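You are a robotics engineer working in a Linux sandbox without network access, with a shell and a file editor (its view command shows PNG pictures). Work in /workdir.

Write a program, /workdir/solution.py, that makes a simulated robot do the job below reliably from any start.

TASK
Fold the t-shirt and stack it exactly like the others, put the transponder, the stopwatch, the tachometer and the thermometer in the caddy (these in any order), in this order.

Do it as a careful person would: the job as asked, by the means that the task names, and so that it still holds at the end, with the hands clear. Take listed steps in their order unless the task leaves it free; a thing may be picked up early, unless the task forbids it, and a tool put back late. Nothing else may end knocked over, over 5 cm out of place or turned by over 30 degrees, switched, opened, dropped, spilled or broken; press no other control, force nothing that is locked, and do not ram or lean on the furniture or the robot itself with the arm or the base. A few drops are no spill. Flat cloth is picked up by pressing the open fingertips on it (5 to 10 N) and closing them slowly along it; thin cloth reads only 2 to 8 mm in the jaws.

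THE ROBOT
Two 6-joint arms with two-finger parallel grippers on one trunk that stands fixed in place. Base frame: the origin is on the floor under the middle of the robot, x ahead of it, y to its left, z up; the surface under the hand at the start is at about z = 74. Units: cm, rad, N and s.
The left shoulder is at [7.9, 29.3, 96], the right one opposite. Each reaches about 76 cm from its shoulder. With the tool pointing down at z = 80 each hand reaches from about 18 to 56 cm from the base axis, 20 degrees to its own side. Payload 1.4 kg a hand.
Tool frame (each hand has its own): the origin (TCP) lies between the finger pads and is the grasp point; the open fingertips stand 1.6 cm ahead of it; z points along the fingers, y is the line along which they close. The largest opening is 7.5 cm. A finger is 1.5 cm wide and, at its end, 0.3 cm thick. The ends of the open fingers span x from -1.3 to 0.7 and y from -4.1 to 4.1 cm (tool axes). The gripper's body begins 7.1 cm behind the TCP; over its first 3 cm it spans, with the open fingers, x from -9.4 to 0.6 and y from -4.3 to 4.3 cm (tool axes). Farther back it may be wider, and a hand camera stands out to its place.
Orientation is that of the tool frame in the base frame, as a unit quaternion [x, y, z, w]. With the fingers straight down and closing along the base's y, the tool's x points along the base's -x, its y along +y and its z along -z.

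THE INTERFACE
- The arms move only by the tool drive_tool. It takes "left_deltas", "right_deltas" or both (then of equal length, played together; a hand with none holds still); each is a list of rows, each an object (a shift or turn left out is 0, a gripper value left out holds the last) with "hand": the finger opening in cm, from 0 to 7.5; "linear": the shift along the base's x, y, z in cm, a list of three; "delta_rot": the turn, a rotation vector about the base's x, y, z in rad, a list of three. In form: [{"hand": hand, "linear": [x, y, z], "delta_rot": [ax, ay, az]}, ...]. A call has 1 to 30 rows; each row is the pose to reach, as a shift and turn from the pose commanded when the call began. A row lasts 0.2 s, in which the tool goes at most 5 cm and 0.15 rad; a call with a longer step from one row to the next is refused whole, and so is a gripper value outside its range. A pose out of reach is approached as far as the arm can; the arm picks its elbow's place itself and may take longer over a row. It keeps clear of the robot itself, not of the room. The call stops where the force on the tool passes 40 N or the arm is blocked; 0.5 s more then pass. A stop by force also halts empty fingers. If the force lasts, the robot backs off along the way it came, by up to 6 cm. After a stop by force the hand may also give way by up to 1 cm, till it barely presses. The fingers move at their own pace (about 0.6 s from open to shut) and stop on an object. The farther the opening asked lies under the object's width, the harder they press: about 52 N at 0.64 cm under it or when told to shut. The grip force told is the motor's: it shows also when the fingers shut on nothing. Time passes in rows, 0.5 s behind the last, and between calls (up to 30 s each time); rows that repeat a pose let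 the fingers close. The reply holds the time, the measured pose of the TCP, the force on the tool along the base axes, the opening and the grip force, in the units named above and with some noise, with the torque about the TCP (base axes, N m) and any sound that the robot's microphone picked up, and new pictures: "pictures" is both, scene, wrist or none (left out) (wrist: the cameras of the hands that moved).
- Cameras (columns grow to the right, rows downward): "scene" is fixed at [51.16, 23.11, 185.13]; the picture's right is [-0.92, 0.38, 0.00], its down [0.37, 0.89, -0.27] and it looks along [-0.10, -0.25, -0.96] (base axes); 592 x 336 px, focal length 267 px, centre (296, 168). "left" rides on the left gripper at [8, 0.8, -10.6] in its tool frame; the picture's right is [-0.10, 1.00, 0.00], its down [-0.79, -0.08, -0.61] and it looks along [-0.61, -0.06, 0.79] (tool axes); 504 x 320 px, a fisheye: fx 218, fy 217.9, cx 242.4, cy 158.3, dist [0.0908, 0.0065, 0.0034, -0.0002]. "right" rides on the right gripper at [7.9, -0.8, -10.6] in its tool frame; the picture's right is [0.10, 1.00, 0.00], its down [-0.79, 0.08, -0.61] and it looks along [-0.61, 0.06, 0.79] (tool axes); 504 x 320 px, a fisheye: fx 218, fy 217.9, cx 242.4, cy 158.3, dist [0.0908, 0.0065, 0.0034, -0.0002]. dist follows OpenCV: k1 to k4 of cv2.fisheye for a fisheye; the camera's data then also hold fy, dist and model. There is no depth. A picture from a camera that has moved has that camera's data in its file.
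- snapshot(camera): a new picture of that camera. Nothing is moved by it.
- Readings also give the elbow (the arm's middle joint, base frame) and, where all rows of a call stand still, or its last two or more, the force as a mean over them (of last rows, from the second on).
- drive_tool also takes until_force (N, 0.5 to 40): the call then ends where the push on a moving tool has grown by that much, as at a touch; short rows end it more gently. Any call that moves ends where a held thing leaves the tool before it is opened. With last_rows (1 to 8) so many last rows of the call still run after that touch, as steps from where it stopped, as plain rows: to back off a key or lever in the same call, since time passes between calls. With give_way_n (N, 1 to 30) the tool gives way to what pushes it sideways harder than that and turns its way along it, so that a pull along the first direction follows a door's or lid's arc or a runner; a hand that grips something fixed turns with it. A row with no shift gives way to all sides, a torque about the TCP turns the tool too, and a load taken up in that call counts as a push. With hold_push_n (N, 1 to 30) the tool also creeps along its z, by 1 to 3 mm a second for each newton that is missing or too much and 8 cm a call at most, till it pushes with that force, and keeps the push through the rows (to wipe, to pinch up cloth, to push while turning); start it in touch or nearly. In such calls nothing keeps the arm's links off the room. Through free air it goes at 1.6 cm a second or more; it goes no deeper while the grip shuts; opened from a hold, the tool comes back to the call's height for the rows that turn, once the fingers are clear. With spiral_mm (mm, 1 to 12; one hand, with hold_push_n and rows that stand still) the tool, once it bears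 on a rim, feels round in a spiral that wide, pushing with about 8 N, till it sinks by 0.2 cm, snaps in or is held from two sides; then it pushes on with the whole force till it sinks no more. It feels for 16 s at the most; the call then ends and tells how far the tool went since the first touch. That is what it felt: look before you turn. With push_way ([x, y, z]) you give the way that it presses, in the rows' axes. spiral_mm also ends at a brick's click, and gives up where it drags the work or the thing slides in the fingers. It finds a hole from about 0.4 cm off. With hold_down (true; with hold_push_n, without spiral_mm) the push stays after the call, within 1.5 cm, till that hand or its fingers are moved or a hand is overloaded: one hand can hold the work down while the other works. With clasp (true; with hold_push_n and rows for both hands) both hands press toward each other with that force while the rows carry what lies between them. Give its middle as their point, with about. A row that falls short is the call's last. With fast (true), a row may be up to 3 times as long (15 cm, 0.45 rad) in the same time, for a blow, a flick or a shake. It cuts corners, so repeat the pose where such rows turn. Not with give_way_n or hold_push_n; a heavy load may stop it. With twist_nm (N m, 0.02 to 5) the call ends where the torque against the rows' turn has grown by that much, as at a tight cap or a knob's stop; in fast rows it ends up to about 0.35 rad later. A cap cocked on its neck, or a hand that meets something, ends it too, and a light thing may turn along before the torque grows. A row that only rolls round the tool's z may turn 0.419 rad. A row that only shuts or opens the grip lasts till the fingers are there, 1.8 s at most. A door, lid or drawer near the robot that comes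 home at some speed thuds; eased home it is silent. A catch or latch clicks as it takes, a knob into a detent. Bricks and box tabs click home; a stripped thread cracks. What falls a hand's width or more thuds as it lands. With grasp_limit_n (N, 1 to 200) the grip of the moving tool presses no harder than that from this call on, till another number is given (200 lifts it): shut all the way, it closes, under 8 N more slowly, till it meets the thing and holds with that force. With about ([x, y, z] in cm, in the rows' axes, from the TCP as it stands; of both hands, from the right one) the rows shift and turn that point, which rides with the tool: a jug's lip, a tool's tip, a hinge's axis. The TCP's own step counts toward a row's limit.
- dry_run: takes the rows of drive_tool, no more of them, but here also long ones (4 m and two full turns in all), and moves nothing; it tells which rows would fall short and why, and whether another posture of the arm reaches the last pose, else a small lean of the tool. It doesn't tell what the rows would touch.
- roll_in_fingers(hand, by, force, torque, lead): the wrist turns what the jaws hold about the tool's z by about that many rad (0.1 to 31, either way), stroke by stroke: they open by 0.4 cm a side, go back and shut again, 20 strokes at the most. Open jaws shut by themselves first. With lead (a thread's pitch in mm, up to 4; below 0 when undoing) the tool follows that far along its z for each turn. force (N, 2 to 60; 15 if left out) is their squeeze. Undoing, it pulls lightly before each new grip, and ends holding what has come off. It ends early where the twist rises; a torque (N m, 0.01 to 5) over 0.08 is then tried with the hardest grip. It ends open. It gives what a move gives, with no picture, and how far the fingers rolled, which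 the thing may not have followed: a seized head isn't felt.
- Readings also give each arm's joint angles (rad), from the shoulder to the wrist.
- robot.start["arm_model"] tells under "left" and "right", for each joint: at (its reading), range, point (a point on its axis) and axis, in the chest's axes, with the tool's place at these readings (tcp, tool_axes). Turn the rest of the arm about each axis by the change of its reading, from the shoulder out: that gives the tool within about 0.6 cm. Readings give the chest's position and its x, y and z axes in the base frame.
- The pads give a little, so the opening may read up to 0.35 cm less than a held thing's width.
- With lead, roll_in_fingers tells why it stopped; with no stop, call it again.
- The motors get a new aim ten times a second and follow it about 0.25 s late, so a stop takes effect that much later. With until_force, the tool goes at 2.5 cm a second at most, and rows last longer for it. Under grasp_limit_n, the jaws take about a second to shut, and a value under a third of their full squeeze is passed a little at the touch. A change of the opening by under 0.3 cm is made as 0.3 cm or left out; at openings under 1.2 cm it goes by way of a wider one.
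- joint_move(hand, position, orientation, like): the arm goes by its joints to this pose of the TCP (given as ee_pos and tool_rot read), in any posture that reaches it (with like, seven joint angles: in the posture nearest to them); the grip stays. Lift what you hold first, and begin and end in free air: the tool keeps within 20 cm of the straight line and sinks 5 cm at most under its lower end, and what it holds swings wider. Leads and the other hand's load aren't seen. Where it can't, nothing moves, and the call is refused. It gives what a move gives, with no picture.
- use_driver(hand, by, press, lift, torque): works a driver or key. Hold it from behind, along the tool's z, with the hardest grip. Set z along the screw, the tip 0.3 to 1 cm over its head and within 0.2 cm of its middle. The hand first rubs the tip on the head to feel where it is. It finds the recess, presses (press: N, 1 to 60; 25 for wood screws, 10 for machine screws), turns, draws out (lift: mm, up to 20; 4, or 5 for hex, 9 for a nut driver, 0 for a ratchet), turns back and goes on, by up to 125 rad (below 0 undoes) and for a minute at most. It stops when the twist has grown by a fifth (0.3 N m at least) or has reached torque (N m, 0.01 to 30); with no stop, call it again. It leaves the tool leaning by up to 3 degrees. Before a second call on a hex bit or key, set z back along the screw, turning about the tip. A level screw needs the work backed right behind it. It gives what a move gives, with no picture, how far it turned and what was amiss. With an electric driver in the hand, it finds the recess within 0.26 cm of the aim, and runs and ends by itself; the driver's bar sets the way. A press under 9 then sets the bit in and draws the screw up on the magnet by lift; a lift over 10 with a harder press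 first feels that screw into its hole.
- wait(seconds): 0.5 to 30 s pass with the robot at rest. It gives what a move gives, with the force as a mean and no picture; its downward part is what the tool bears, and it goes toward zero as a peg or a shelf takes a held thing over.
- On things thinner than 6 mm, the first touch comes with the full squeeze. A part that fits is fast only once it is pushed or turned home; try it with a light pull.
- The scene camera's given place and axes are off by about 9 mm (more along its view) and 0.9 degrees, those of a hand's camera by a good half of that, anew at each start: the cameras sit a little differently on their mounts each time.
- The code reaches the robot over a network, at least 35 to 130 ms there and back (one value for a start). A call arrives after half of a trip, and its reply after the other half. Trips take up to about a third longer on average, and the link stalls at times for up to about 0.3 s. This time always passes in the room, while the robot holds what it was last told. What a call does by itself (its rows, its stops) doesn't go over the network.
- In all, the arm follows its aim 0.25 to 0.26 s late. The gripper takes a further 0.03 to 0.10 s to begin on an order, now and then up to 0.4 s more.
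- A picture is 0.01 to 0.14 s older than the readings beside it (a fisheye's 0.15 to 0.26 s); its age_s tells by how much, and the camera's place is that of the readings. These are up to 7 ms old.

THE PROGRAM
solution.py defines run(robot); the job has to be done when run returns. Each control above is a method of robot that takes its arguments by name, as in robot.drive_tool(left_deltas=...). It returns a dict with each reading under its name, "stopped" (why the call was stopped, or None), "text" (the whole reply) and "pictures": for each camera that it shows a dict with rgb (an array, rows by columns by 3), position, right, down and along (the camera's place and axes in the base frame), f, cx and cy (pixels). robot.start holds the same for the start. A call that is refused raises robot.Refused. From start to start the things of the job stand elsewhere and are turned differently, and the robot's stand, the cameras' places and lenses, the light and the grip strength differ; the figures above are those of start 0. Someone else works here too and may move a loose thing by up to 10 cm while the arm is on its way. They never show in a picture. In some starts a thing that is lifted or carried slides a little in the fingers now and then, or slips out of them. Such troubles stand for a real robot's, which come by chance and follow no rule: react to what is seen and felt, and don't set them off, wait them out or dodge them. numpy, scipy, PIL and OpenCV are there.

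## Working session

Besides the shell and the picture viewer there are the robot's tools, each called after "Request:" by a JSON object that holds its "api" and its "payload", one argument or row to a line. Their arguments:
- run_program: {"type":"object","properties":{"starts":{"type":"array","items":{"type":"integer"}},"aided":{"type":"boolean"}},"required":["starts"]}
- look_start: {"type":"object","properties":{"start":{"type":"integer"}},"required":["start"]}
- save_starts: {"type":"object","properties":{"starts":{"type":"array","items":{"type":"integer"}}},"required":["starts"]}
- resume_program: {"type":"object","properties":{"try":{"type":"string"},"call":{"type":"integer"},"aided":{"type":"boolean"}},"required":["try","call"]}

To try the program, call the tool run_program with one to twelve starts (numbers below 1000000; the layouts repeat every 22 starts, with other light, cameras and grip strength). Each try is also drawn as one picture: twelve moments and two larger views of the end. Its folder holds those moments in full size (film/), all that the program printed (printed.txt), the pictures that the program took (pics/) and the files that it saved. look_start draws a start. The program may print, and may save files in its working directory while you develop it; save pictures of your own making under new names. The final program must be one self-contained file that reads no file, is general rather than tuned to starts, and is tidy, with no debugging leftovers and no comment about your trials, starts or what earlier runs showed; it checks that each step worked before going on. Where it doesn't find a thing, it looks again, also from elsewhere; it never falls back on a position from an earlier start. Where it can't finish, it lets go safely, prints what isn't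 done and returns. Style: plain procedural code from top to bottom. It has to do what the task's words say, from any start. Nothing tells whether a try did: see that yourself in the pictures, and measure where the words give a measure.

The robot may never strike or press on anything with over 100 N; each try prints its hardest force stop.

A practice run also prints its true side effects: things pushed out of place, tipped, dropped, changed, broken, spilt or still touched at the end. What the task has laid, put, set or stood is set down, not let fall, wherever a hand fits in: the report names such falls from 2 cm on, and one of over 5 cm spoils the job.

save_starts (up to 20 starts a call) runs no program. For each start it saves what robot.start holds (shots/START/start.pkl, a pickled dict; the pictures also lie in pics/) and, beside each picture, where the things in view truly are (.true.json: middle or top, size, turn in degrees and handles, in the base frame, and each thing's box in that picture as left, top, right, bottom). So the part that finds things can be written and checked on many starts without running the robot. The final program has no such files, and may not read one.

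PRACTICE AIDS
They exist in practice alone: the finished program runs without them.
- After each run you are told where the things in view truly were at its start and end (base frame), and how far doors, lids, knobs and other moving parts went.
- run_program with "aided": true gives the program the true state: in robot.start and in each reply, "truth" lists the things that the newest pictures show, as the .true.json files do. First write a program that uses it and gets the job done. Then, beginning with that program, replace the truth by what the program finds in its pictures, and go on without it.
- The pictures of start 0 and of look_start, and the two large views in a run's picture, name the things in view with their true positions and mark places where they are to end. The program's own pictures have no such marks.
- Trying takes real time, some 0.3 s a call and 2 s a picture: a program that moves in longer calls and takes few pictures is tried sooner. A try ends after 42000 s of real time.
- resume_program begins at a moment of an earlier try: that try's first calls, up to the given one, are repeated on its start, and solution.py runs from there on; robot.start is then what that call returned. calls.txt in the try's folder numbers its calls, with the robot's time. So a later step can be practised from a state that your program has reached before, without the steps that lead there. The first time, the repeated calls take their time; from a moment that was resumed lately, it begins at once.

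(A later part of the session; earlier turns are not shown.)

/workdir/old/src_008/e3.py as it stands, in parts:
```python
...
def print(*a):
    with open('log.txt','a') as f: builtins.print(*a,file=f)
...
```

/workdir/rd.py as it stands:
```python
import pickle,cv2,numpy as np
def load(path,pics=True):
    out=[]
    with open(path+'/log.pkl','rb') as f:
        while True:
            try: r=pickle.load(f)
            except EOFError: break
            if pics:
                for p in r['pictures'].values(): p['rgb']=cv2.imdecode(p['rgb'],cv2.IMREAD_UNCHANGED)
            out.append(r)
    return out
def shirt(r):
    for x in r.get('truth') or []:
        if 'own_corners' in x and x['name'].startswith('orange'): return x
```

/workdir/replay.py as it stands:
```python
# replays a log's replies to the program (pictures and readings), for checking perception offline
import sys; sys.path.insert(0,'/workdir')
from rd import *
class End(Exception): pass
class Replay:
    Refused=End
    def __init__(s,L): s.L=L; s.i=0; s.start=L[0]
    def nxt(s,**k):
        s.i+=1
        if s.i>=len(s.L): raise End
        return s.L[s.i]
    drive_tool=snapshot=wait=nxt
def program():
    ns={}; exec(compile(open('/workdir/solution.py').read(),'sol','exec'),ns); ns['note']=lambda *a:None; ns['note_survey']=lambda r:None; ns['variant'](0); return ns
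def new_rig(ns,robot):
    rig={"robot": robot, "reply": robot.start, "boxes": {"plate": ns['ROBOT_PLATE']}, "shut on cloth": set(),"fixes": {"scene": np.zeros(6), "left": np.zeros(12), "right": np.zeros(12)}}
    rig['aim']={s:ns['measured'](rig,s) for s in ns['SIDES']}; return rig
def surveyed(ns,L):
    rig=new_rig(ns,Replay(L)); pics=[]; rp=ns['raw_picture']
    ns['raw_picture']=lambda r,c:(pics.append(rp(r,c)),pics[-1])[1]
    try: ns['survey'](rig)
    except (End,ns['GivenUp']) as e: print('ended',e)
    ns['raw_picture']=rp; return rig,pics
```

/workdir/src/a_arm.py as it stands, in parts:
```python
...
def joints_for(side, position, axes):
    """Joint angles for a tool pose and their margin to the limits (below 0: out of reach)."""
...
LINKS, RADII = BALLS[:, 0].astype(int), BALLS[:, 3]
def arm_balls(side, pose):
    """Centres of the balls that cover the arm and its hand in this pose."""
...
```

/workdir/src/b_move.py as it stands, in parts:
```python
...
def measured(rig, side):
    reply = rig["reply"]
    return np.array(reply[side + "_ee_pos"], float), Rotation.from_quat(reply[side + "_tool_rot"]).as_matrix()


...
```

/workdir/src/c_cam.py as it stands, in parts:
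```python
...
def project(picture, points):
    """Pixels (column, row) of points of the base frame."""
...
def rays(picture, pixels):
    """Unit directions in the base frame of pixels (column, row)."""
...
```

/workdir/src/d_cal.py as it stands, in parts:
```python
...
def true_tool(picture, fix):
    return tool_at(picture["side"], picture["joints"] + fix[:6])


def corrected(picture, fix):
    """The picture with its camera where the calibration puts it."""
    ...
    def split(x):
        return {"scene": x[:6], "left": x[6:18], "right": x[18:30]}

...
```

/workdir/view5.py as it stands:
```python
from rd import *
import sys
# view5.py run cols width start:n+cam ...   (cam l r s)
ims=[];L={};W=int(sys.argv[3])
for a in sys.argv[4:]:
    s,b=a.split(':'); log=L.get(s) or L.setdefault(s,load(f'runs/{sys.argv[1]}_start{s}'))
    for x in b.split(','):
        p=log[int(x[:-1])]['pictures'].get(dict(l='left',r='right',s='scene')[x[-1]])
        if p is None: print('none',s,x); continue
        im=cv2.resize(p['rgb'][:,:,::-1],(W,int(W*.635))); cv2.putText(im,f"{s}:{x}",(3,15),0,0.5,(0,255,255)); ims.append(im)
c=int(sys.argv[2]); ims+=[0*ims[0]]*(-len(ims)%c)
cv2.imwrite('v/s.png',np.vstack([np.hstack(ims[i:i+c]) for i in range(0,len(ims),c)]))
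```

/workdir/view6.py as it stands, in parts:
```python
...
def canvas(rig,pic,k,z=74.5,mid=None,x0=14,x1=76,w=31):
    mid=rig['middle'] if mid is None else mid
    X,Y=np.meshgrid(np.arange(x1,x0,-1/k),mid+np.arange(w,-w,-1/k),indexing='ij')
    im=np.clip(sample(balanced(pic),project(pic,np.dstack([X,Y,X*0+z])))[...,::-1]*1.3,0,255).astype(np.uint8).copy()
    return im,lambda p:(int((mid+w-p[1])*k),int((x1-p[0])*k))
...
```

Request:
{"api": "run_program", "payload": {
  "starts": [0,3,4,5,7,9,10,11,12,14,20,21],
  "aided": true
}}

```text
start 0: the program ran to its end; ended at 165 s after 157 calls; force stops 0; side effects: none; picture: runs/015_start0/film.png
truly, at the start (base frame, cm): orange club t-shirt middle [44.0, 0.3, 77.7], its own corners (two of the hem, then the upper outer ends) [[45.2, -6.5, 74.2], [42.2, -2.1, 74.2], [43.0, 11.3, 74.1], [50.3, -1.1, 74.5]], the middle of its top edge [44.7, 3.7, 79.8], 16% lying open; transponder middle [40.1, 29.0, 74.8], turned -88.0 degrees; race caddy top [28.2, 36.7, 74.4], turned -90.0 degrees; stopwatch middle [51.9, 40.1, 74.8], turned 148.0 degrees; tachometer middle [40.3, 39.9, 74.9], turned 169.0 degrees; thermometer middle [63.9, 26.0, 74.9], turned -144.0 degrees; caddy middle [28.2, 36.7, 75.7], turned -90.0 degrees; folded club t-shirt middle [30.4, -32.9, 77.1], turned -83.0 degrees; folded club t-shirt middle [30.7, -33.3, 75.0], turned -85.0 degrees
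truly, at the end (base frame, cm): orange club t-shirt middle [44.0, 0.3, 77.7], its own corners (two of the hem, then the upper outer ends) [[45.2, -6.5, 74.2], [42.2, -2.1, 74.2], [43.0, 11.3, 74.1], [50.3, -1.1, 74.5]], the middle of its top edge [44.7, 3.7, 79.8], 16% lying open; transponder middle [24.1, 32.6, 75.2], turned 0.0 degrees; race caddy top [28.2, 36.7, 74.4], turned -90.0 degrees; stopwatch middle [30.4, 32.9, 75.2], turned -177.0 degrees; tachometer middle [24.3, 39.4, 75.3], turned 180.0 degrees; thermometer middle [31.6, 41.6, 76.7], turned 0.0 degrees; folded club t-shirt middle [30.4, -32.9, 77.1], turned -83.0 degrees; folded club t-shirt middle [30.7, -33.3, 75.0], turned -85.0 degrees; caddy middle [28.2, 36.7, 75.7], turned -90.0 degrees

start 3: the program ran to its end; ended at 167 s after 145 calls; force stops 0; side effects: none; picture: runs/015_start3/film.png
truly, at the start (base frame, cm): orange club t-shirt middle [44.0, 5.3, 77.7], its own corners (two of the hem, then the upper outer ends) [[45.2, -1.5, 74.2], [42.2, 2.9, 74.2], [43.0, 16.3, 74.1], [50.3, 3.9, 74.5]], the middle of its top edge [44.7, 8.7, 79.8], 16% lying open; transponder middle [44.0, 33.5, 74.8], turned -105.0 degrees; race caddy top [28.2, 41.7, 74.4], turned -90.0 degrees; stopwatch middle [55.4, 50.1, 74.8], turned -87.0 degrees; tachometer middle [51.2, 43.2, 74.9], turned 72.0 degrees; thermometer middle [59.4, 32.2, 74.9], turned -13.0 degrees; caddy middle [28.2, 41.7, 75.7], turned -90.0 degrees; folded club t-shirt middle [30.1, -32.8, 77.1], turned -89.0 degrees; folded club t-shirt middle [29.9, -33.6, 75.0], turned -91.0 degrees
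truly, at the end (base frame, cm): orange club t-shirt middle [44.0, 5.3, 77.7], its own corners (two of the hem, then the upper outer ends) [[45.2, -1.5, 74.2], [42.2, 2.9, 74.2], [43.0, 16.3, 74.1], [50.3, 3.9, 74.5]], the middle of its top edge [44.7, 8.7, 79.8], 16% lying open; transponder middle [25.1, 38.4, 75.2], turned -89.0 degrees; race caddy top [28.2, 41.7, 74.4], turned -90.0 degrees; stopwatch middle [31.0, 36.9, 75.2], turned 4.0 degrees; tachometer middle [25.2, 44.6, 75.3], turned -180.0 degrees; thermometer middle [31.9, 44.7, 75.3], turned 180.0 degrees; folded club t-shirt middle [30.1, -32.8, 77.1], turned -89.0 degrees; folded club t-shirt middle [29.9, -33.6, 75.0], turned -91.0 degrees; caddy middle [28.2, 41.7, 75.7], turned -90.0 degrees
truly, parts that move: bit case lid turns from 0 (shut) to 180 (open) degrees: 180 at the start, 180 to 180 on the way, 180 at the end

start 4: the program ran to its end; ended at 176 s after 162 calls; force stops 0; side effects: none; picture: runs/015_start4/film.png
truly, at the start (base frame, cm): orange club t-shirt middle [44.0, -4.7, 77.7], its own corners (two of the hem, then the upper outer ends) [[45.2, -11.5, 74.2], [42.2, -7.1, 74.2], [43.0, 6.3, 74.1], [50.3, -6.1, 74.5]], the middle of its top edge [44.7, -1.3, 79.8], 16% lying open; transponder middle [64.3, 21.9, 74.8], turned -147.0 degrees; race caddy top [28.2, 31.7, 74.4], turned -90.0 degrees; stopwatch middle [55.1, 39.6, 74.8], turned -80.0 degrees; tachometer middle [42.2, 31.2, 74.9], turned -6.0 degrees; thermometer middle [48.8, 25.7, 74.9], turned -32.0 degrees; caddy middle [28.2, 31.7, 75.7], turned -90.0 degrees; folded club t-shirt middle [30.1, -42.8, 77.1], turned -89.0 degrees; folded club t-shirt middle [29.9, -43.6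, 75.0], turned -91.0 degrees
truly, at the end (base frame, cm): orange club t-shirt middle [44.0, -4.7, 77.7], its own corners (two of the hem, then the upper outer ends) [[45.2, -11.5, 74.2], [42.2, -7.1, 74.2], [43.0, 6.3, 74.1], [50.3, -6.1, 74.5]], the middle of its top edge [44.7, -1.3, 79.8], 16% lying open; transponder middle [64.3, 21.9, 74.8], turned -147.0 degrees; race caddy top [28.6, 31.6, 74.4], turned -90.0 degrees; stopwatch middle [31.6, 27.6, 75.2], turned -1.0 degrees; tachometer middle [25.1, 34.0, 75.3], turned -1.0 degrees; thermometer middle [32.4, 34.3, 75.3], turned -1.0 degrees; caddy middle [28.6, 31.6, 75.7], turned -90.0 degrees; folded club t-shirt middle [30.1, -42.8, 77.1], turned -89.0 degrees; folded club t-shirt middle [29.9, -43.6, 75.0], turned -91.0 degrees
truly, parts that move: bit case lid turns from 0 (shut) to 180 (open) degrees: 180 at the start, 180 to 180 on the way, 180 at the end
Not done: not in the caddy: transponder

start 5: the program ran to its end; ended at 207 s after 199 calls; force stops 1, the hardest at 40 N; side effects: none; picture: runs/015_start5/film.png
truly, at the start (base frame, cm): orange club t-shirt middle [47.0, 7.7, 77.7], its own corners (two of the hem, then the upper outer ends) [[45.8, 14.5, 74.2], [48.8, 10.0, 74.2], [48.0, -3.3, 74.1], [40.7, 9.1, 74.5]], the middle of its top edge [46.3, 4.3, 79.8], 17% lying open; transponder middle [46.2, 33.2, 74.8], turned -71.0 degrees; race caddy top [33.2, 41.7, 74.4], turned -90.0 degrees; stopwatch middle [59.9, 41.8, 74.8], turned 97.0 degrees; tachometer middle [47.4, 55.3, 74.9], turned 98.0 degrees; thermometer middle [57.7, 32.3, 74.9], turned -62.0 degrees; caddy middle [33.2, 41.7, 75.7], turned -90.0 degrees; folded club t-shirt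 middle [37.8, -32.0, 77.1], turned -87.0 degrees; folded club t-shirt middle [37.7, -32.6, 75.0], turned -90.0 degrees
truly, at the end (base frame, cm): orange club t-shirt middle [47.0, 7.7, 77.7], its own corners (two of the hem, then the upper outer ends) [[45.8, 14.5, 74.2], [48.8, 10.0, 74.2], [48.0, -3.3, 74.1], [40.7, 9.1, 74.5]], the middle of its top edge [46.3, 4.3, 79.8], 17% lying open; transponder middle [29.1, 38.2, 75.2], turned 89.0 degrees; race caddy top [33.2, 41.7, 74.4], turned -90.0 degrees; stopwatch middle [35.9, 38.6, 75.2], turned -180.0 degrees; tachometer middle [45.5, 54.6, 74.9], turned 105.0 degrees; thermometer middle [35.7, 45.4, 75.3], turned 0.0 degrees; folded club t-shirt middle [37.8, -32.0, 77.1], turned -87.0 degrees; folded club t-shirt middle [37.7, -32.6, 75.0], turned -90.0 degrees; caddy middle [33.2, 41.7, 75.7], turned -90.0 degrees
truly, parts that move: bit case lid turns from 0 (shut) to 180 (open) degrees: 180 at the start, 180 to 180 on the way, 180 at the end
Not done: not in the caddy: tachometer

start 7: the program ran to its end; ended at 195 s after 173 calls; force stops 0; side effects: none; picture: runs/015_start7/film.png
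truly, at the start (base frame, cm): orange club t-shirt middle [44.0, 5.3, 77.7], its own corners (two of the hem, then the upper outer ends) [[45.2, -1.5, 74.2], [42.2, 3.0, 74.2], [43.0, 16.3, 74.1], [50.3, 3.9, 74.5]], the middle of its top edge [44.7, 8.7, 79.8], 16% lying open; transponder middle [41.6, 33.4, 74.8], turned -40.0 degrees; race caddy top [28.2, 41.7, 74.4], turned -90.0 degrees; stopwatch middle [50.6, 48.0, 74.8], turned 93.0 degrees; tachometer middle [49.7, 37.9, 74.9], turned -80.0 degrees; thermometer middle [53.9, 29.7, 74.9], turned 82.0 degrees; caddy middle [28.2, 41.7, 75.7], turned -90.0 degrees; folded club t-shirt middle [30.0, -32.2, 77.1], turned -88.0 degrees; folded club t-shirt middle [29.7, -33.0, 75.0], turned -91.0 degrees
truly, at the end (base frame, cm): orange club t-shirt middle [44.0, 5.3, 77.7], its own corners (two of the hem, then the upper outer ends) [[45.2, -1.5, 74.2], [42.2, 3.0, 74.2], [43.0, 16.3, 74.1], [50.3, 3.9, 74.5]], the middle of its top edge [44.7, 8.7, 79.8], 16% lying open; transponder middle [25.1, 37.3, 75.2], turned 89.0 degrees; race caddy top [28.5, 41.7, 74.4], turned -90.0 degrees; stopwatch middle [31.5, 36.7, 75.2], turned 179.0 degrees; tachometer middle [25.4, 43.9, 75.3], turned -2.0 degrees; thermometer middle [31.8, 42.8, 75.3], turned 178.0 degrees; folded club t-shirt middle [30.0, -32.2, 77.1], turned -88.0 degrees; folded club t-shirt middle [29.7, -33.0, 75.0], turned -91.0 degrees; caddy middle [28.5, 41.7, 75.7], turned -90.0 degrees
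truly, parts that move: bit case lid turns from 0 (shut) to 180 (open) degrees: 180 at the start, 180 to 180 on the way, 180 at the end

start 9: the program ran to its end; ended at 305 s after 274 calls; force stops 3, the hardest at 45 N; side effects: race caddy was pushed out of place; picture: runs/015_start9/film.png
truly, at the start (base frame, cm): orange club t-shirt middle [42.0, 7.7, 77.7], its own corners (two of the hem, then the upper outer ends) [[40.8, 14.5, 74.2], [43.8, 10.0, 74.2], [43.0, -3.3, 74.1], [35.7, 9.1, 74.5]], the middle of its top edge [41.3, 4.3, 79.8], 17% lying open; transponder middle [47.8, 36.0, 74.8], turned -71.0 degrees; race caddy top [28.2, 41.7, 74.4], turned -90.0 degrees; stopwatch middle [43.4, 45.5, 74.8], turned -99.0 degrees; tachometer middle [43.8, 53.5, 74.9], turned -145.0 degrees; thermometer middle [61.8, 34.0, 74.9], turned 114.0 degrees; caddy middle [28.2, 41.7, 75.7], turned -90.0 degrees; folded club t-shirt middle [31.1, -33.0, 77.1], turned -91.0 degrees; folded club t-shirt middle [30.8, -33.9, 75.0], turned -93.0 degrees
truly, at the end (base frame, cm): orange club t-shirt middle [42.0, 7.7, 77.7], its own corners (two of the hem, then the upper outer ends) [[40.8, 14.5, 74.2], [43.8, 10.0, 74.2], [43.0, -3.3, 74.1], [35.7, 9.1, 74.5]], the middle of its top edge [41.3, 4.3, 79.8], 17% lying open; transponder middle [18.5, 38.2, 75.2], turned 1.0 degrees; race caddy top [21.7, 42.4, 74.4], turned -90.0 degrees; stopwatch middle [32.2, 37.6, 76.3], turned -67.0 degrees; tachometer middle [22.8, 44.1, 75.3], turned 178.0 degrees; thermometer middle [33.0, 43.7, 74.9], turned -178.0 degrees; folded club t-shirt middle [31.1, -33.0, 77.1], turned -91.0 degrees; folded club t-shirt middle [30.8, -33.9, 75.0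], turned -93.0 degrees; caddy middle [21.7, 42.4, 75.7], turned -90.0 degrees
Not done: not in the caddy: transponder, thermometer

start 10: the program ran to its end; ended at 183 s after 173 calls; force stops 0; side effects: none; picture: runs/015_start10/film.png
truly, at the start (base frame, cm): orange club t-shirt middle [43.9, 12.5, 77.5], its own corners (two of the hem, then the upper outer ends) [[35.8, 12.9, 74.2], [43.4, 14.8, 74.1], [45.6, 2.7, 74.1], [37.8, 19.8, 74.3]], the middle of its top edge [53.0, 7.2, 74.1], 17% lying open; transponder middle [43.1, 40.7, 74.8], turned -5.0 degrees; race caddy top [28.2, 46.7, 74.4], turned -90.0 degrees; stopwatch middle [44.0, 50.7, 74.8], turned -44.0 degrees; tachometer middle [66.4, 47.5, 74.9], turned 44.0 degrees; thermometer middle [52.1, 35.9, 74.9], turned -164.0 degrees; caddy middle [28.2, 46.7, 75.7], turned -90.0 degrees; folded club t-shirt middle [30.6, -21.0, 77.1], turned -87.0 degrees; folded club t-shirt middle [30.6, -21.6, 75.0], turned -89.0 degrees
truly, at the end (base frame, cm): orange club t-shirt middle [43.9, 12.5, 77.5], its own corners (two of the hem, then the upper outer ends) [[35.8, 12.9, 74.2], [43.4, 14.8, 74.1], [45.6, 2.7, 74.1], [37.8, 19.8, 74.3]], the middle of its top edge [53.0, 7.2, 74.1], 17% lying open; transponder middle [25.3, 41.0, 75.2], turned 93.0 degrees; race caddy top [28.2, 46.7, 74.4], turned -90.0 degrees; stopwatch middle [31.8, 43.0, 75.2], turned 1.0 degrees; tachometer middle [65.9, 47.2, 74.9], turned 49.0 degrees; thermometer middle [32.3, 49.0, 75.3], turned 2.0 degrees; folded club t-shirt middle [30.6, -21.0, 77.1], turned -87.0 degrees; folded club t-shirt middle [30.6, -21.6, 75.0], turned -89.0 degrees; caddy middle [28.2, 46.7, 75.7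], turned -90.0 degrees
Not done: not in the caddy: tachometer

start 11: the program ran to its end; ended at 242 s after 225 calls; force stops 6, the hardest at 40 N; side effects: none; picture: runs/015_start11/film.png
truly, at the start (base frame, cm): orange club t-shirt middle [42.1, -4.5, 77.5], its own corners (two of the hem, then the upper outer ends) [[50.2, -5.0, 74.2], [42.6, -6.8, 74.1], [40.4, 5.3, 74.1], [48.2, -11.8, 74.3]], the middle of its top edge [33.0, 0.8, 74.1], 17% lying open; transponder middle [51.3, 21.9, 74.8], turned 65.0 degrees; race caddy top [28.2, 31.7, 74.4], turned -90.0 degrees; stopwatch middle [69.4, 28.3, 74.8], turned 88.0 degrees; tachometer middle [43.7, 43.1, 74.9], turned 36.0 degrees; thermometer middle [59.5, 22.5, 74.9], turned -110.0 degrees; caddy middle [28.2, 31.7, 75.7], turned -90.0 degrees; folded club t-shirt middle [29.7, -39.5, 77.1], turned -91.0 degrees; folded club t-shirt middle [29.5, -40.5, 75.0], turned -94.0 degrees
truly, at the end (base frame, cm): orange club t-shirt middle [42.1, -4.5, 77.5], its own corners (two of the hem, then the upper outer ends) [[50.2, -5.0, 74.2], [42.6, -6.8, 74.1], [40.4, 5.3, 74.1], [48.2, -11.8, 74.3]], the middle of its top edge [33.0, 0.8, 74.1], 17% lying open; transponder middle [24.2, 28.7, 75.2], turned 89.0 degrees; race caddy top [28.2, 31.7, 74.4], turned -90.0 degrees; stopwatch middle [69.4, 28.3, 74.8], turned 88.0 degrees; tachometer middle [43.7, 43.1, 74.9], turned 36.0 degrees; thermometer middle [31.0, 36.1, 75.3], turned 0.0 degrees; caddy middle [28.2, 31.7, 75.7], turned -90.0 degrees; folded club t-shirt middle [29.7, -39.5, 77.1], turned -91.0 degrees; folded club t-shirt middle [29.5, -40.5, 75.0], turned -94.0 degrees
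Not done: not in the caddy: tachometer, stopwatch

start 12: the program ran to its end; ended at 202 s after 176 calls; force stops 0; side effects: none; picture: runs/015_start12/film.png
truly, at the start (base frame, cm): orange club t-shirt middle [42.0, 2.7, 77.7], its own corners (two of the hem, then the upper outer ends) [[40.8, 9.5, 74.2], [43.8, 5.0, 74.2], [43.0, -8.3, 74.1], [35.7, 4.1, 74.5]], the middle of its top edge [41.3, -0.7, 79.8], 17% lying open; transponder middle [45.9, 30.0, 74.8], turned -88.0 degrees; race caddy top [28.2, 36.7, 74.4], turned -90.0 degrees; stopwatch middle [44.7, 37.9, 74.8], turned 149.0 degrees; tachometer middle [66.9, 32.7, 74.9], turned -13.0 degrees; thermometer middle [53.4, 23.9, 74.9], turned -122.0 degrees; caddy middle [28.2, 36.7, 75.7], turned -90.0 degrees; folded club t-shirt middle [30.1, -34.0, 77.1], turned -85.0 degrees; folded club t-shirt middle [30.3, -34.5, 75.0], turned -88.0 degrees
truly, at the end (base frame, cm): orange club t-shirt middle [42.0, 2.7, 77.7], its own corners (two of the hem, then the upper outer ends) [[40.8, 9.5, 74.2], [43.8, 5.0, 74.2], [43.0, -8.3, 74.1], [35.7, 4.1, 74.5]], the middle of its top edge [41.3, -0.7, 79.8], 17% lying open; transponder middle [24.3, 33.6, 75.2], turned 88.0 degrees; race caddy top [28.2, 36.7, 74.4], turned -90.0 degrees; stopwatch middle [30.8, 33.5, 75.2], turned 180.0 degrees; tachometer middle [55.3, 33.9, 74.9], turned -86.0 degrees; thermometer middle [31.6, 41.1, 75.3], turned 0.0 degrees; folded club t-shirt middle [30.1, -34.0, 77.1], turned -85.0 degrees; folded club t-shirt middle [30.3, -34.5, 75.0], turned -88.0 degrees; caddy middle [28.2, 36.7, 75.7], turned -90.0 degrees
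Not done: not in the caddy: tachometer

start 14: the program ran to its end; ended at 158 s after 145 calls; force stops 0; side effects: none; picture: runs/015_start14/film.png
truly, at the start (base frame, cm): orange club t-shirt middle [42.0, -2.3, 77.7], its own corners (two of the hem, then the upper outer ends) [[40.8, 4.5, 74.2], [43.8, 0.0, 74.2], [43.0, -13.3, 74.1], [35.7, -0.9, 74.5]], the middle of its top edge [41.3, -5.7, 79.8], 17% lying open; transponder middle [56.2, 19.4, 74.8], turned -24.0 degrees; race caddy top [28.2, 31.7, 74.4], turned -90.0 degrees; stopwatch middle [47.8, 42.8, 74.8], turned 82.0 degrees; tachometer middle [51.5, 33.6, 74.9], turned -3.0 degrees; thermometer middle [61.8, 23.6, 74.9], turned 178.0 degrees; caddy middle [28.2, 31.7, 75.7], turned -90.0 degrees; folded club t-shirt middle [30.1, -42.8, 77.1], turned -89.0 degrees
truly, at the end (base frame, cm): orange club t-shirt middle [42.0, -2.3, 77.7], its own corners (two of the hem, then the upper outer ends) [[40.8, 4.5, 74.2], [43.8, 0.0, 74.2], [43.0, -13.3, 74.1], [35.7, -0.9, 74.5]], the middle of its top edge [41.3, -5.7, 79.8], 17% lying open; transponder middle [22.6, 28.8, 75.2], turned 88.0 degrees; race caddy top [27.7, 31.8, 74.4], turned -89.0 degrees; stopwatch middle [29.3, 28.9, 75.2], turned -176.0 degrees; tachometer middle [22.9, 35.1, 75.3], turned 1.0 degrees; thermometer middle [29.8, 36.3, 75.3], turned -2.0 degrees; caddy middle [27.7, 31.8, 75.7], turned -89.0 degrees; folded club t-shirt middle [30.1, -42.8, 77.1], turned -89.0 degrees; folded club t-shirt middle [29.9, -43.6, 75.0], turned -91.0 degrees

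start 20: the program ran to its end; ended at 181 s after 164 calls; force stops 0; side effects: none; picture: runs/015_start20/film.png
truly, at the start (base frame, cm): orange club t-shirt middle [44.0, -4.7, 77.7], its own corners (two of the hem, then the upper outer ends) [[45.2, -11.5, 74.2], [42.2, -7.0, 74.2], [43.0, 6.3, 74.1], [50.3, -6.1, 74.5]], the middle of its top edge [44.7, -1.3, 79.8], 16% lying open; transponder middle [44.9, 24.9, 74.8], turned -119.0 degrees; race caddy top [28.2, 31.7, 74.4], turned -90.0 degrees; stopwatch middle [68.3, 37.4, 74.8], turned 25.0 degrees; tachometer middle [44.5, 34.4, 74.9], turned 54.0 degrees; thermometer middle [53.0, 24.9, 74.9], turned -45.0 degrees; caddy middle [28.2, 31.7, 75.7], turned -90.0 degrees; folded club t-shirt middle [29.3, -42.6, 77.1], turned -90.0 degrees; folded club t-shirt middle [29.1, -43.5, 75.0], turned -93.0 degrees
truly, at the end (base frame, cm): orange club t-shirt middle [44.0, -4.7, 77.7], its own corners (two of the hem, then the upper outer ends) [[45.2, -11.5, 74.2], [42.2, -7.0, 74.2], [43.0, 6.3, 74.1], [50.3, -6.1, 74.5]], the middle of its top edge [44.7, -1.3, 79.8], 16% lying open; transponder middle [23.8, 29.2, 75.2], turned -90.0 degrees; race caddy top [28.2, 31.9, 74.4], turned -90.0 degrees; stopwatch middle [68.3, 37.4, 74.8], turned 25.0 degrees; tachometer middle [23.8, 36.3, 75.3], turned -179.0 degrees; thermometer middle [29.9, 36.5, 76.7], turned 4.0 degrees; caddy middle [28.2, 31.9, 75.7], turned -90.0 degrees; folded club t-shirt middle [29.3, -42.6, 77.1], turned -90.0 degrees; folded club t-shirt middle [29.1, -43.5, 75.0], turned -93.0 degrees
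truly, parts that move: bit case lid turns from 0 (shut) to 180 (open) degrees: 180 at the start, 180 to 180 on the way, 180 at the end
Not done: not in the caddy: stopwatch

start 21: the program ran to its end; ended at 235 s after 205 calls; force stops 4, the hardest at 102 N; side effects: none; picture: runs/015_start21/film.png
truly, at the start (base frame, cm): orange club t-shirt middle [43.9, -2.5, 77.5], its own corners (two of the hem, then the upper outer ends) [[35.8, -2.1, 74.2], [43.4, -0.2, 74.1], [45.6, -12.3, 74.1], [37.8, 4.8, 74.3]], the middle of its top edge [53.0, -7.8, 74.1], 17% lying open; transponder middle [48.0, 25.8, 74.8], turned -82.0 degrees; race caddy top [28.2, 31.7, 74.4], turned -90.0 degrees; stopwatch middle [56.1, 42.5, 74.8], turned 132.0 degrees; tachometer middle [50.1, 33.9, 74.9], turned 12.0 degrees; thermometer middle [68.3, 23.1, 74.9], turned 106.0 degrees; caddy middle [28.2, 31.7, 75.7], turned -90.0 degrees; folded club t-shirt middle [30.7, -40.3, 77.1], turned -86.0 degrees
truly, at the end (base frame, cm): orange club t-shirt middle [43.9, -2.5, 77.5], its own corners (two of the hem, then the upper outer ends) [[35.8, -2.1, 74.2], [43.4, -0.2, 74.1], [45.6, -12.3, 74.1], [37.8, 4.8, 74.3]], the middle of its top edge [53.0, -7.8, 74.1], 17% lying open; transponder middle [23.0, 29.5, 75.2], turned 85.0 degrees; race caddy top [27.8, 32.0, 74.4], turned -90.0 degrees; stopwatch middle [55.9, 42.5, 74.8], turned 132.0 degrees; tachometer middle [23.5, 36.5, 75.3], turned 179.0 degrees; thermometer middle [68.3, 23.1, 74.9], turned 106.0 degrees; caddy middle [27.8, 32.0, 75.7], turned -90.0 degrees; folded club t-shirt middle [30.7, -40.3, 77.1], turned -86.0 degrees; folded club t-shirt middle [30.8, -40.9, 75.0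], turned -89.0 degrees
truly, parts that move: bit case lid turns from 0 (shut) to 180 (open) degrees: 180 at the start, 180 to 180 on the way, 180 at the end
Not done: not in the caddy: thermometer, stopwatch
```

```bash
cd /workdir && cat > si.py <<'E'
import sys,re
run=sys.argv[1]
for s in sys.argv[2:]:
    out=[]
    for l in open(f'runs/{run}_start{s}/log.txt'):
        l=re.sub(r' +',' ',l.strip()).replace('[ ','[')
        if l.startswith('#'):
            n=l.split()[0]; who=l.split()[3].split('/')[-2:]; last=l
            if '!!' in l: out.append(f"{n}!{who[-1]}:"+re.sub(r"; the commanded.*|\(the readings.*|out of reach, approached as far as the arm can|the force on the tool passed its|\(left hand\)|[\[\]']","",l.split('!!')[1])[:110])
            elif who==['take_instrument','touch_down']: out.append(n+'z'+re.search(r'L\[\S+ \S+ ([\d.]+)',l).group(1))
        elif l.startswith('ITEMS GRIP'): out.append('\n   '+l[11:])
        elif l.startswith('SET'): out.append('SET')
        elif l.startswith('DRY'): out.append('DRY')
    print(s,':',' '.join(out),last.split()[1:3])
E
python3 si.py 015 4 5 10 11 12 20 21 | awk '{k=$0; gsub(/[-0-9.#]/,"",k); if(k!=p||c<1){print} c=(k==p)?c+1:0; p=k}' | cut -c1-250
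```

```text
4 : 
   [0.0, 0.0, -1.0] 0.0 tac[42.8 31.1]e[0.6 -0.1]a1t0 #42z75.8 SET 
   [0.0, 0.0, -1.0] 0.0 the[49.2 24.9]e[0.4 -0.8]a1t0 #57z75.7 SET 
   [0.12, 0.02, -0.99] 0.0 sto[55.8 39.7]e[0.7 0.1]a-1t0 #70z75.8 SET ['t=None', 'real=425']
5 : 
   [0.11, 0.06, -0.99] 0.0 the[55. 31.7]e[-2.7 -0.6]a0t0 #20z75.8 SET 
   [0.0, 0.0, -1.0] -3.14 tra[46.3 33.2]e[0.1 0. ]a-0t0 #31z76. SET #41!take_instrument: stopped in row 12 :  limit at 40 N  
   [0.54, 0.17, -0.83] 0.18 tac[47.4 55.2]e[0. -0.1]a-0t0 #44!touch_down: stopped in row 7 : the arm was blocked (hand on something outside) 
   [0.0, 0.0, -1.0] 0.0 the[51.1 42.3]e[-1.4 -0.5]a-0t0 #51z75.7 SET 
   [0.34, 0.07, -0.94] 0.0 tra[57. 51.2]e[0. -0.1]a-2t0 #64z75.6 SET 
   [0.35, 0.05, -0.94] 0.0 sto[60.1 41.8]e[0.2 -0. ]a1t0 #75z75.7 SET 
   [0.54, 0.18, -0.83] 0.18 tac[47.3 55.4]e[-0.1 0.2]a0t0 #86z77.2 
   [0.44, 0.15, -0.89] 0.18 tac[46.7 55.1]e[-0.1 0.2]a-0t0 #93z77.4 
   [0.43, 0.17, -0.89] 0.18 tac[46.2 54.9]e[0. 0.1]a0t0 #99!take_instrument: the left forearm leant on something, up to 16 N, stopped in row 2 : the arm was blocked (forearm on something 
   [0.43, 0.17, -0.89] 0.18 tac[46.2 54.9]e[0. 0.1]a0t0 #106!touch_down: stopped in row 7 : the arm was blocked (hand on something outside) 
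   [0.43, 0.17, -0.89] 0.18 tac[46.1 54.7]e[-0. 0.]a0t0 #113z77.3 ['t=None', 'real=509']
10 : 
   [0.0, 0.0, -1.0] 3.14 the[52.1 36.5]e[-0. 0.6]a-3t0 #20z76. SET 
   [0.0, 0.0, -1.0] -3.14 tra[42.7 41.2]e[-0.4 0.5]a-4t0 #31z76. SET 
   [0.0, 0.0, -1.0] 0.0 sto[43.4 51.4]e[-0.6 0.7]a-1t0 #44z75.8 SET 
   [0.21, 0.11, -0.97] 0.0 tra[51.9 54.7]e[0.9 1.6]a-3t0 #59z76.2 SET 
   [0.11, 0.04, -0.99] 0.0 the[52.9 45.5]e[0.4 0.8]a-3t0 #70z75.8 SET 
   [0.56, 0.35, -0.75] -1.75 tac[68.6 48.4]e[2.2 0.9]a-2t0 #101z77.5 ['t=None', 'real=453']
11 : 
   [0.0, 0.0, -1.0] 0.0 tra[51.4 22.2]e[0.1 0.3]a0t0 #20z75.7 SET 
   [0.22, -0.08, -0.97] -3.14 the[59.7 22.6]e[0.2 0.1]a-0t0 #35z75.8 SET 
   [-0.21, 0.28, -0.94] 0.0 tac[43.6 43.8]e[-0.1 0.7]a1t0 #47!take_instrument: stopped in row 4 :  limit at 40 N  
   [0.0, 0.0, -1.0] -3.14 tra[51. 28.4]e[0.1 0.1]a-3t0 #54z75.8 SET 
   [0.12, 0.02, -0.99] 0.0 the[54.9 36.5]e[-0.2 0.4]a0t0 #65z75.7 SET 
   [-0.21, 0.28, -0.94] 0.0 tac[43.8 43.7]e[0.1 0.6]a1t0 #79!take_instrument: stopped in row 4 :  limit at 40 N  
   [-0.21, 0.28, -0.94] 0.0 tac[43.3 43.7]e[-0.4 0.6]a1t0 #93!take_instrument: stopped in row 4 :  limit at 40 N  
   [-0.21, 0.28, -0.94] 0.0 tac[43.4 43.7]e[-0.3 0.6]a1t0 #127!take_instrument: stopped in row 2 :  limit at 40 N  ['t=None', 'real=548']
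12 : 
   [0.0, 0.0, -1.0] -3.14 the[52.7 24.4]e[-0.7 0.5]a-0t0 #20z75.7 SET 
   [0.0, 0.0, -1.0] 0.0 sto[44.9 38. ]e[0.2 0.1]a0t0 #47z75.6 SET 
   [0.0, 0.0, -1.0] 3.14 tra[46.1 30.2]e[0.2 0.2]a-0t0 #58z75.7 SET 
   [0.12, 0.01, -0.99] 0.0 the[54.9 34.3]e[-0.3 0.1]a-1t0 #69z75.7 SET 
   [0.4, 0.52, -0.75] -0.36 tac[67.2 32.8]e[0.3 0.1]a-4t0 #100z75.5 SET ['t=None', 'real=496']
20 : 
   [0.0, 0.0, -1.0] 0.0 the[52.6 25. ]e[-0.4 0.1]a0t0 #22z75.7 SET 
   [0.0, 0.0, -1.0] -3.14 tac[44.3 34.4]e[-0.2 0. ]a1t0 #35z76.1 
   [0.0, 0.0, -1.0] 0.0 tra[44.6 25.2]e[-0.3 0.3]a-0t0 #43z75.8 SET 
   [0.0, 0.0, -1.0] 3.14 the[52.2 27.6]e[-1.2 0.3]a-0t0 #58z75.9 SET 
   [0.0, 0.0, -1.0] -3.14 tac[50.3 37.3]e[-0.2 -0.1]a0t0 #73z75.8 SET ['t=None', 'real=461']
21 : 
   [0.0, 0.0, -1.0] -3.14 tra[47.9 26.1]e[-0.1 0.3]a-0t0 #46z75.8 SET 
   [0.0, 0.0, -1.0] 3.14 tac[49.7 33.8]e[-0.4 -0.1]a1t0 #57z75.8 SET 
   [0.09, 0.08, -0.99] 0.0 sto[55.5 42.8]e[-0.6 0.3]a-2t0 #68z78.2 #70!withdraw: stopped in row 10 : the arm was blocked 
   [0.09, 0.08, -0.99] 0.0 sto[55.6 42.8]e[-0.5 0.3]a-2t0 #79z78. #81!withdraw: stopped in row 10 : the arm was blocked 
   [0.09, 0.08, -0.99] 0.0 sto[55.4 42.9]e[-0.7 0.4]a-2t0 #90z78.1 #98!take_instrument: stopped in row 12 :  limit at 85 N  
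   [0.1, 0.07, -0.99] 0.0 sto[55.2 42.4]e[-0.9 -0.1]a-5t0 #101z77.9 #109!take_instrument: stopped in row 12 :  limit at 40 N  
   [0.09, 0.08, -0.99] 0.0 sto[55.1 42.4]e[-0.8 -0.1]a-1t0 #111!take_instrument: stopped in row 5 : the arm was blocked (hand on something outside) #119!take_instrument: stopped in row 12 :  limit at 102 N  
   [0.08, 0.08, -0.99] 0.0 sto[55.1 42.4]e[-0.8 -0.1]a3t0 #121!take_instrument: stopped in row 4 :  limit at 40 N  ['t=None', 'real=535']
```

```bash
cd /workdir && grep -E "^#(1[5-9]|2[0-2]|6[5-9]|70|9[4-8]|11[7-9]) " runs/015_start21/log.txt | cut -c1-130; python3 view5.py 015 4 470 21:15s,17l,66l,72l 5:15s,42l 11:15s,45l 4:15s,17l,19l 12:104s
```

```text
#15 t=23.2 real=64 make_room/look_at_instruments/overview/withdraw L[ 21.1  13.9 102.8] F[-1  1 -1] g0.0/43 R[ 21.1 -13.8 103. ] F
#16 t=None real=65 make_room/look_at_instruments 
#17 t=27.2 real=76 make_room/take_instrument L[66.6 23.7 83.6] F[-2  0  1] g7.5/0 
#18 t=None real=77 make_room/take_instrument 
#19 t=30.3 real=84 make_room/look_at_instruments/overview/withdraw L[ 20.9  14.  102.4] F[-1  0 -2] g0.0/41 R[ 21.1 -13.9 103. ] F
#20 t=None real=85 make_room/look_at_instruments 
#21 t=34.3 real=92 make_room/take_instrument L[66.5 23.7 83. ] F[ 4 -1  0] g7.48/0 
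#22 t=None real=93 make_room/take_instrument 
#65 t=119.6 real=289 fill_caddy/take_instrument L[54.5 39.9 86.1] F[ -5 -10   4] g7.42/0 
#66 t=None real=291 fill_caddy/take_instrument 
#67 t=121.2 real=294 fill_caddy/take_instrument L[54.5 38.4 81. ] F[  6 -10   5] g7.42/0 
#68 t=123.4 real=298 fill_caddy/take_instrument/touch_down L[57.3 39.1 78.2] F[  1 -11   8] g7.4/0 
#69 t=126.4 real=303 fill_caddy/take_instrument/open_and_rise L[56.7 38.9 89.7] F[-3  0 -2] g7.16/0 
#70 t=129.7 real=309 fill_caddy/look_at_instruments/overview/withdraw L[ 20.7  14.6 102. ] F[-1  2 -3] g0.0/35 R[ 21.  -13.9 103. 
#94 t=175.7 real=405 fill_caddy/take_instrument L[66.8 24.3 84.5] F[4 0 0] g7.5/0 
#95 t=None real=406 fill_caddy/take_instrument 
#96 t=178.9 real=412 fill_caddy/look_at_instruments/overview/withdraw L[ 20.9  14.1 103.3] F[-1  2 -3] g0.0/40 R[ 20.9 -14.  103. 
#97 t=None real=413 fill_caddy/look_at_instruments 
#98 t=182.3 real=419 fill_caddy/take_instrument L[51.  39.9 87.8] F[0 0 0] g7.5/0  !! ['stopped in row 12 (left hand): the force o
#117 t=217.7 real=500 fill_caddy/look_at_instruments/overview/withdraw L[ 21.5  13.8 103.4] F[0 1 0] g0.0/44 R[ 21. -14. 103.] F[0
#118 t=None real=500 fill_caddy/look_at_instruments 
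#119 t=221.2 real=507 fill_caddy/take_instrument L[51.4 39.9 86.9] F[3 0 0] g7.5/0  !! ['stopped in row 12 (left hand): the force 
none 21 15s
none 21 17l
none 21 72l
none 5 15s
none 11 15s
none 11 45l
none 4 15s
none 4 17l
none 4 19l
none 12 104s
```

View /workdir/v/s.png

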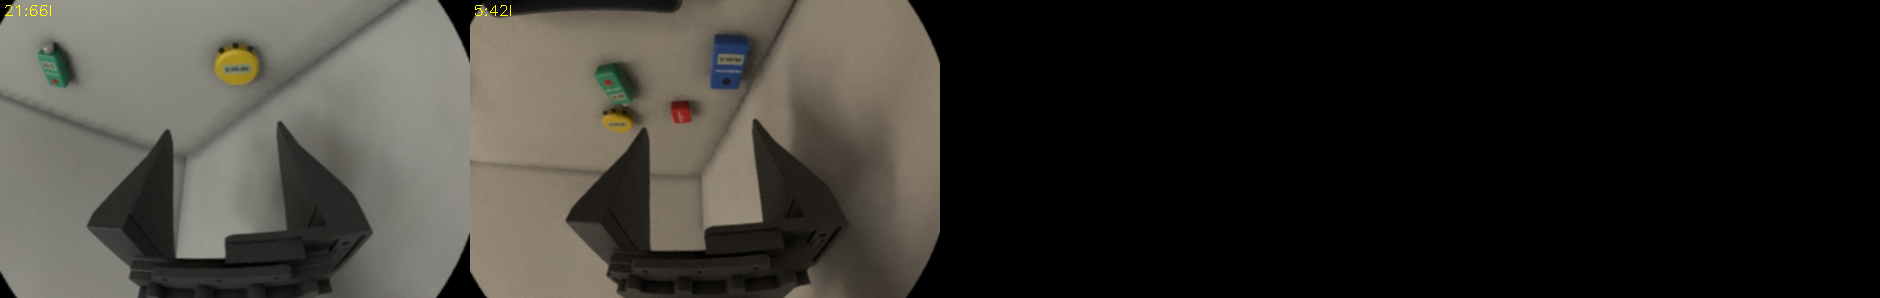

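```bash
cd /workdir && cat > z7.py <<'E'
from view6 import *
def wrist(L,n,side='left'):
    last=[r for r in L[:n] if r.get('t')][-1]; rig=[r for r in L if 'rig' in r][0]['rig']; tool=measured(dict(reply=last),side)
    return corrected(dict(L[n]['pictures'][side],side=side,tool=tool,joints=joints_for(side,*tool)[0]),rig['fixes'][side]),rig
if __name__=='__main__':
  ims=[]
  for st,n,cy in ((21,66,31.7),(5,42,41.7),(11,46,31.7),(10,57,46.7),(3,0,41.7)):
    L=load(f'runs/015_start{st}'); n=n or [r['n'] for r in L if 'left' in r['pictures']][-1]; p,rig=wrist(L,n)
    im,to=canvas(rig,p,6,z=74,mid=cy+12,x0=25,x1=85,w=15)
    for d in (15,17,19,21): 
        for x in range(26,85,6): cv2.circle(im,to((x,cy+d)),1,(0,0,255),-1)
    ims.append(im)
  L=load('runs/015_start5'); p,rig=wrist(L,42); tool=true_tool(p,rig['fixes']['left'])
  for px in ((96,220),(379,222),(140,264),(342,262),(174,128),(284,120)):
    d=rays(p,np.array(px)*504/470)@tool[1]; c=(p['position']-tool[0])@tool[1]; print(px,c+d*(0.6-c[0])/d[0])
  # the left hand as the right camera sees it
  for st,n in ((0,19),(1,19)):
    L=load(f'runs/010_start{st}'); n=[r['n'] for r in L if 'take_far' in r['who'] and r['pictures'] and 'scene' not in r['pictures']][0]
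  L=load('runs/015_start21'); im=L[0]['pictures']['scene']; c=project(im,np.array(L[0]['left_ee_pos'])+[0,0,8]).astype(int)
  a=cv2.resize(np.pad(im['rgb'],((60,60),(60,60),(0,0)))[c[1]:c[1]+120,c[0]:c[0]+120,::-1],(360,360),interpolation=cv2.INTER_CUBIC)
  b=cv2.resize(L[0]['pictures']['right']['rgb'][...,::-1],(567,360))
  cv2.imwrite('v/s.png',np.hstack(ims+[np.clip(a*1.8,0,255).astype(np.uint8),b]))
  for st in (5,9,11,21):
    for r in load(f'runs/015_start{st}',False):
        if r.get('stopped') and 'withdraw' not in r['who'] or r.get('t') and r['left_ft_force'][1]<-9.5:
            pose=measured(dict(reply=r),'left'); B=arm_balls('left',pose); y=B[:,1]+RADII-{5:41.7,9:41.7}.get(st,31.7); g=r['left_finger_gap']/2
            H=np.array([(x,s*w,z) for x,w,z in((-9.4,4.3,-7.1),(-9.4,4.3,-10.1),(0.6,g+2.3,-4)) for s in(-1,1)]); h=(pose[0]+H@pose[1].T)[:,1]-{5:41.7,9:41.7}.get(st,31.7)
            print(st,r['n'],y.argmax(),round(y.max(),1),h.reshape(3,2).max(1),round(r['left_ft_force'][1]),str(r['stopped'])[-35:-15])
E
timeout 300 python3 z7.py
```

```text
(96, 220) [ 0.6 -6.5 -5.9]
(379, 222) [ 0.6  6.4 -6.8]
(140, 264) [ 0.6 -3.5 -7.9]
(342, 262) [ 0.6  4.1 -8.2]
(174, 128) [ 0.6 -3.9  1.8]
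(284, 120) [0.6 4.  1.7]
5 41 13 14.9 [15.1 14.8 14.9] 1 manded pose is now t
5 44 13 15.9 [16.  15.7 15.5] 0 manded pose is now t
5 86 13 16.1 [16.3 16.  15.7] -14 
5 90 13 15.3 [15.5 15.2 14.8] -10 
5 92 13 16.1 [16.3 16.  15. ] -13 
5 93 13 16.4 [16.3 16.  15.1] -11 
5 99 13 16.5 [15.9 15.7 15.4] 1 manded pose is now t
5 106 13 15.7 [16.  15.7 14.7] -1 manded pose is now t
5 110 13 15.8 [15.3 15.1 15.6] -10 
5 113 13 15.9 [16.3 15.9 14.8] -11 
9 95 16 12.4 [13.3 12.9  9.3] 0 manded pose is now t
9 110 16 4.0 [ 4.1  3.2 -4.6] -1 manded pose is now t
9 112 16 4.5 [ 4.7  3.9 -4. ] 0 manded pose is now t
9 114 16 3.5 [ 3.6  2.8 -5. ] 0 manded pose is now t
11 45 16 15.3 [16.7 16.2  9.6] -10 
11 47 16 15.2 [16.7 16.   9.7] 0 manded pose is now t
11 79 16 15.2 [16.7 15.9  9.8] -1 manded pose is now t
11 93 16 15.2 [16.7 15.8  9.9] -2 manded pose is now t
11 103 16 15.3 [16.7 16.   9.7] 0 manded pose is now t
11 113 16 15.2 [16.7 15.9  9.8] 0 manded pose is now t
11 125 16 15.0 [16.4 15.6 10.2] -12 
11 127 16 15.2 [16.6 15.8  9.9] 1 manded pose is now t
21 65 16 14.4 [16.  15.5 11.7] -10 
21 67 13 14.4 [15.8 15.8 11.4] -10 
21 68 16 14.7 [16.1 16.1 12.1] -11 
21 87 16 14.5 [16.1 15.6 11.7] -10 
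21 89 13 14.6 [15.9 15.9 11.5] -10 
21 98 16 14.1 [15.6 15.1 12.2] 0 manded pose is now t
21 109 16 14.1 [15.5 15.  12.1] 0 manded pose is now t
21 111 13 14.4 [15.7 15.8 11.1] 1 manded pose is now t
21 119 16 14.0 [15.5 15.  12.1] 0 manded pose is now t
21 121 16 14.3 [15.8 15.4 11.7] 0 manded pose is now t
```

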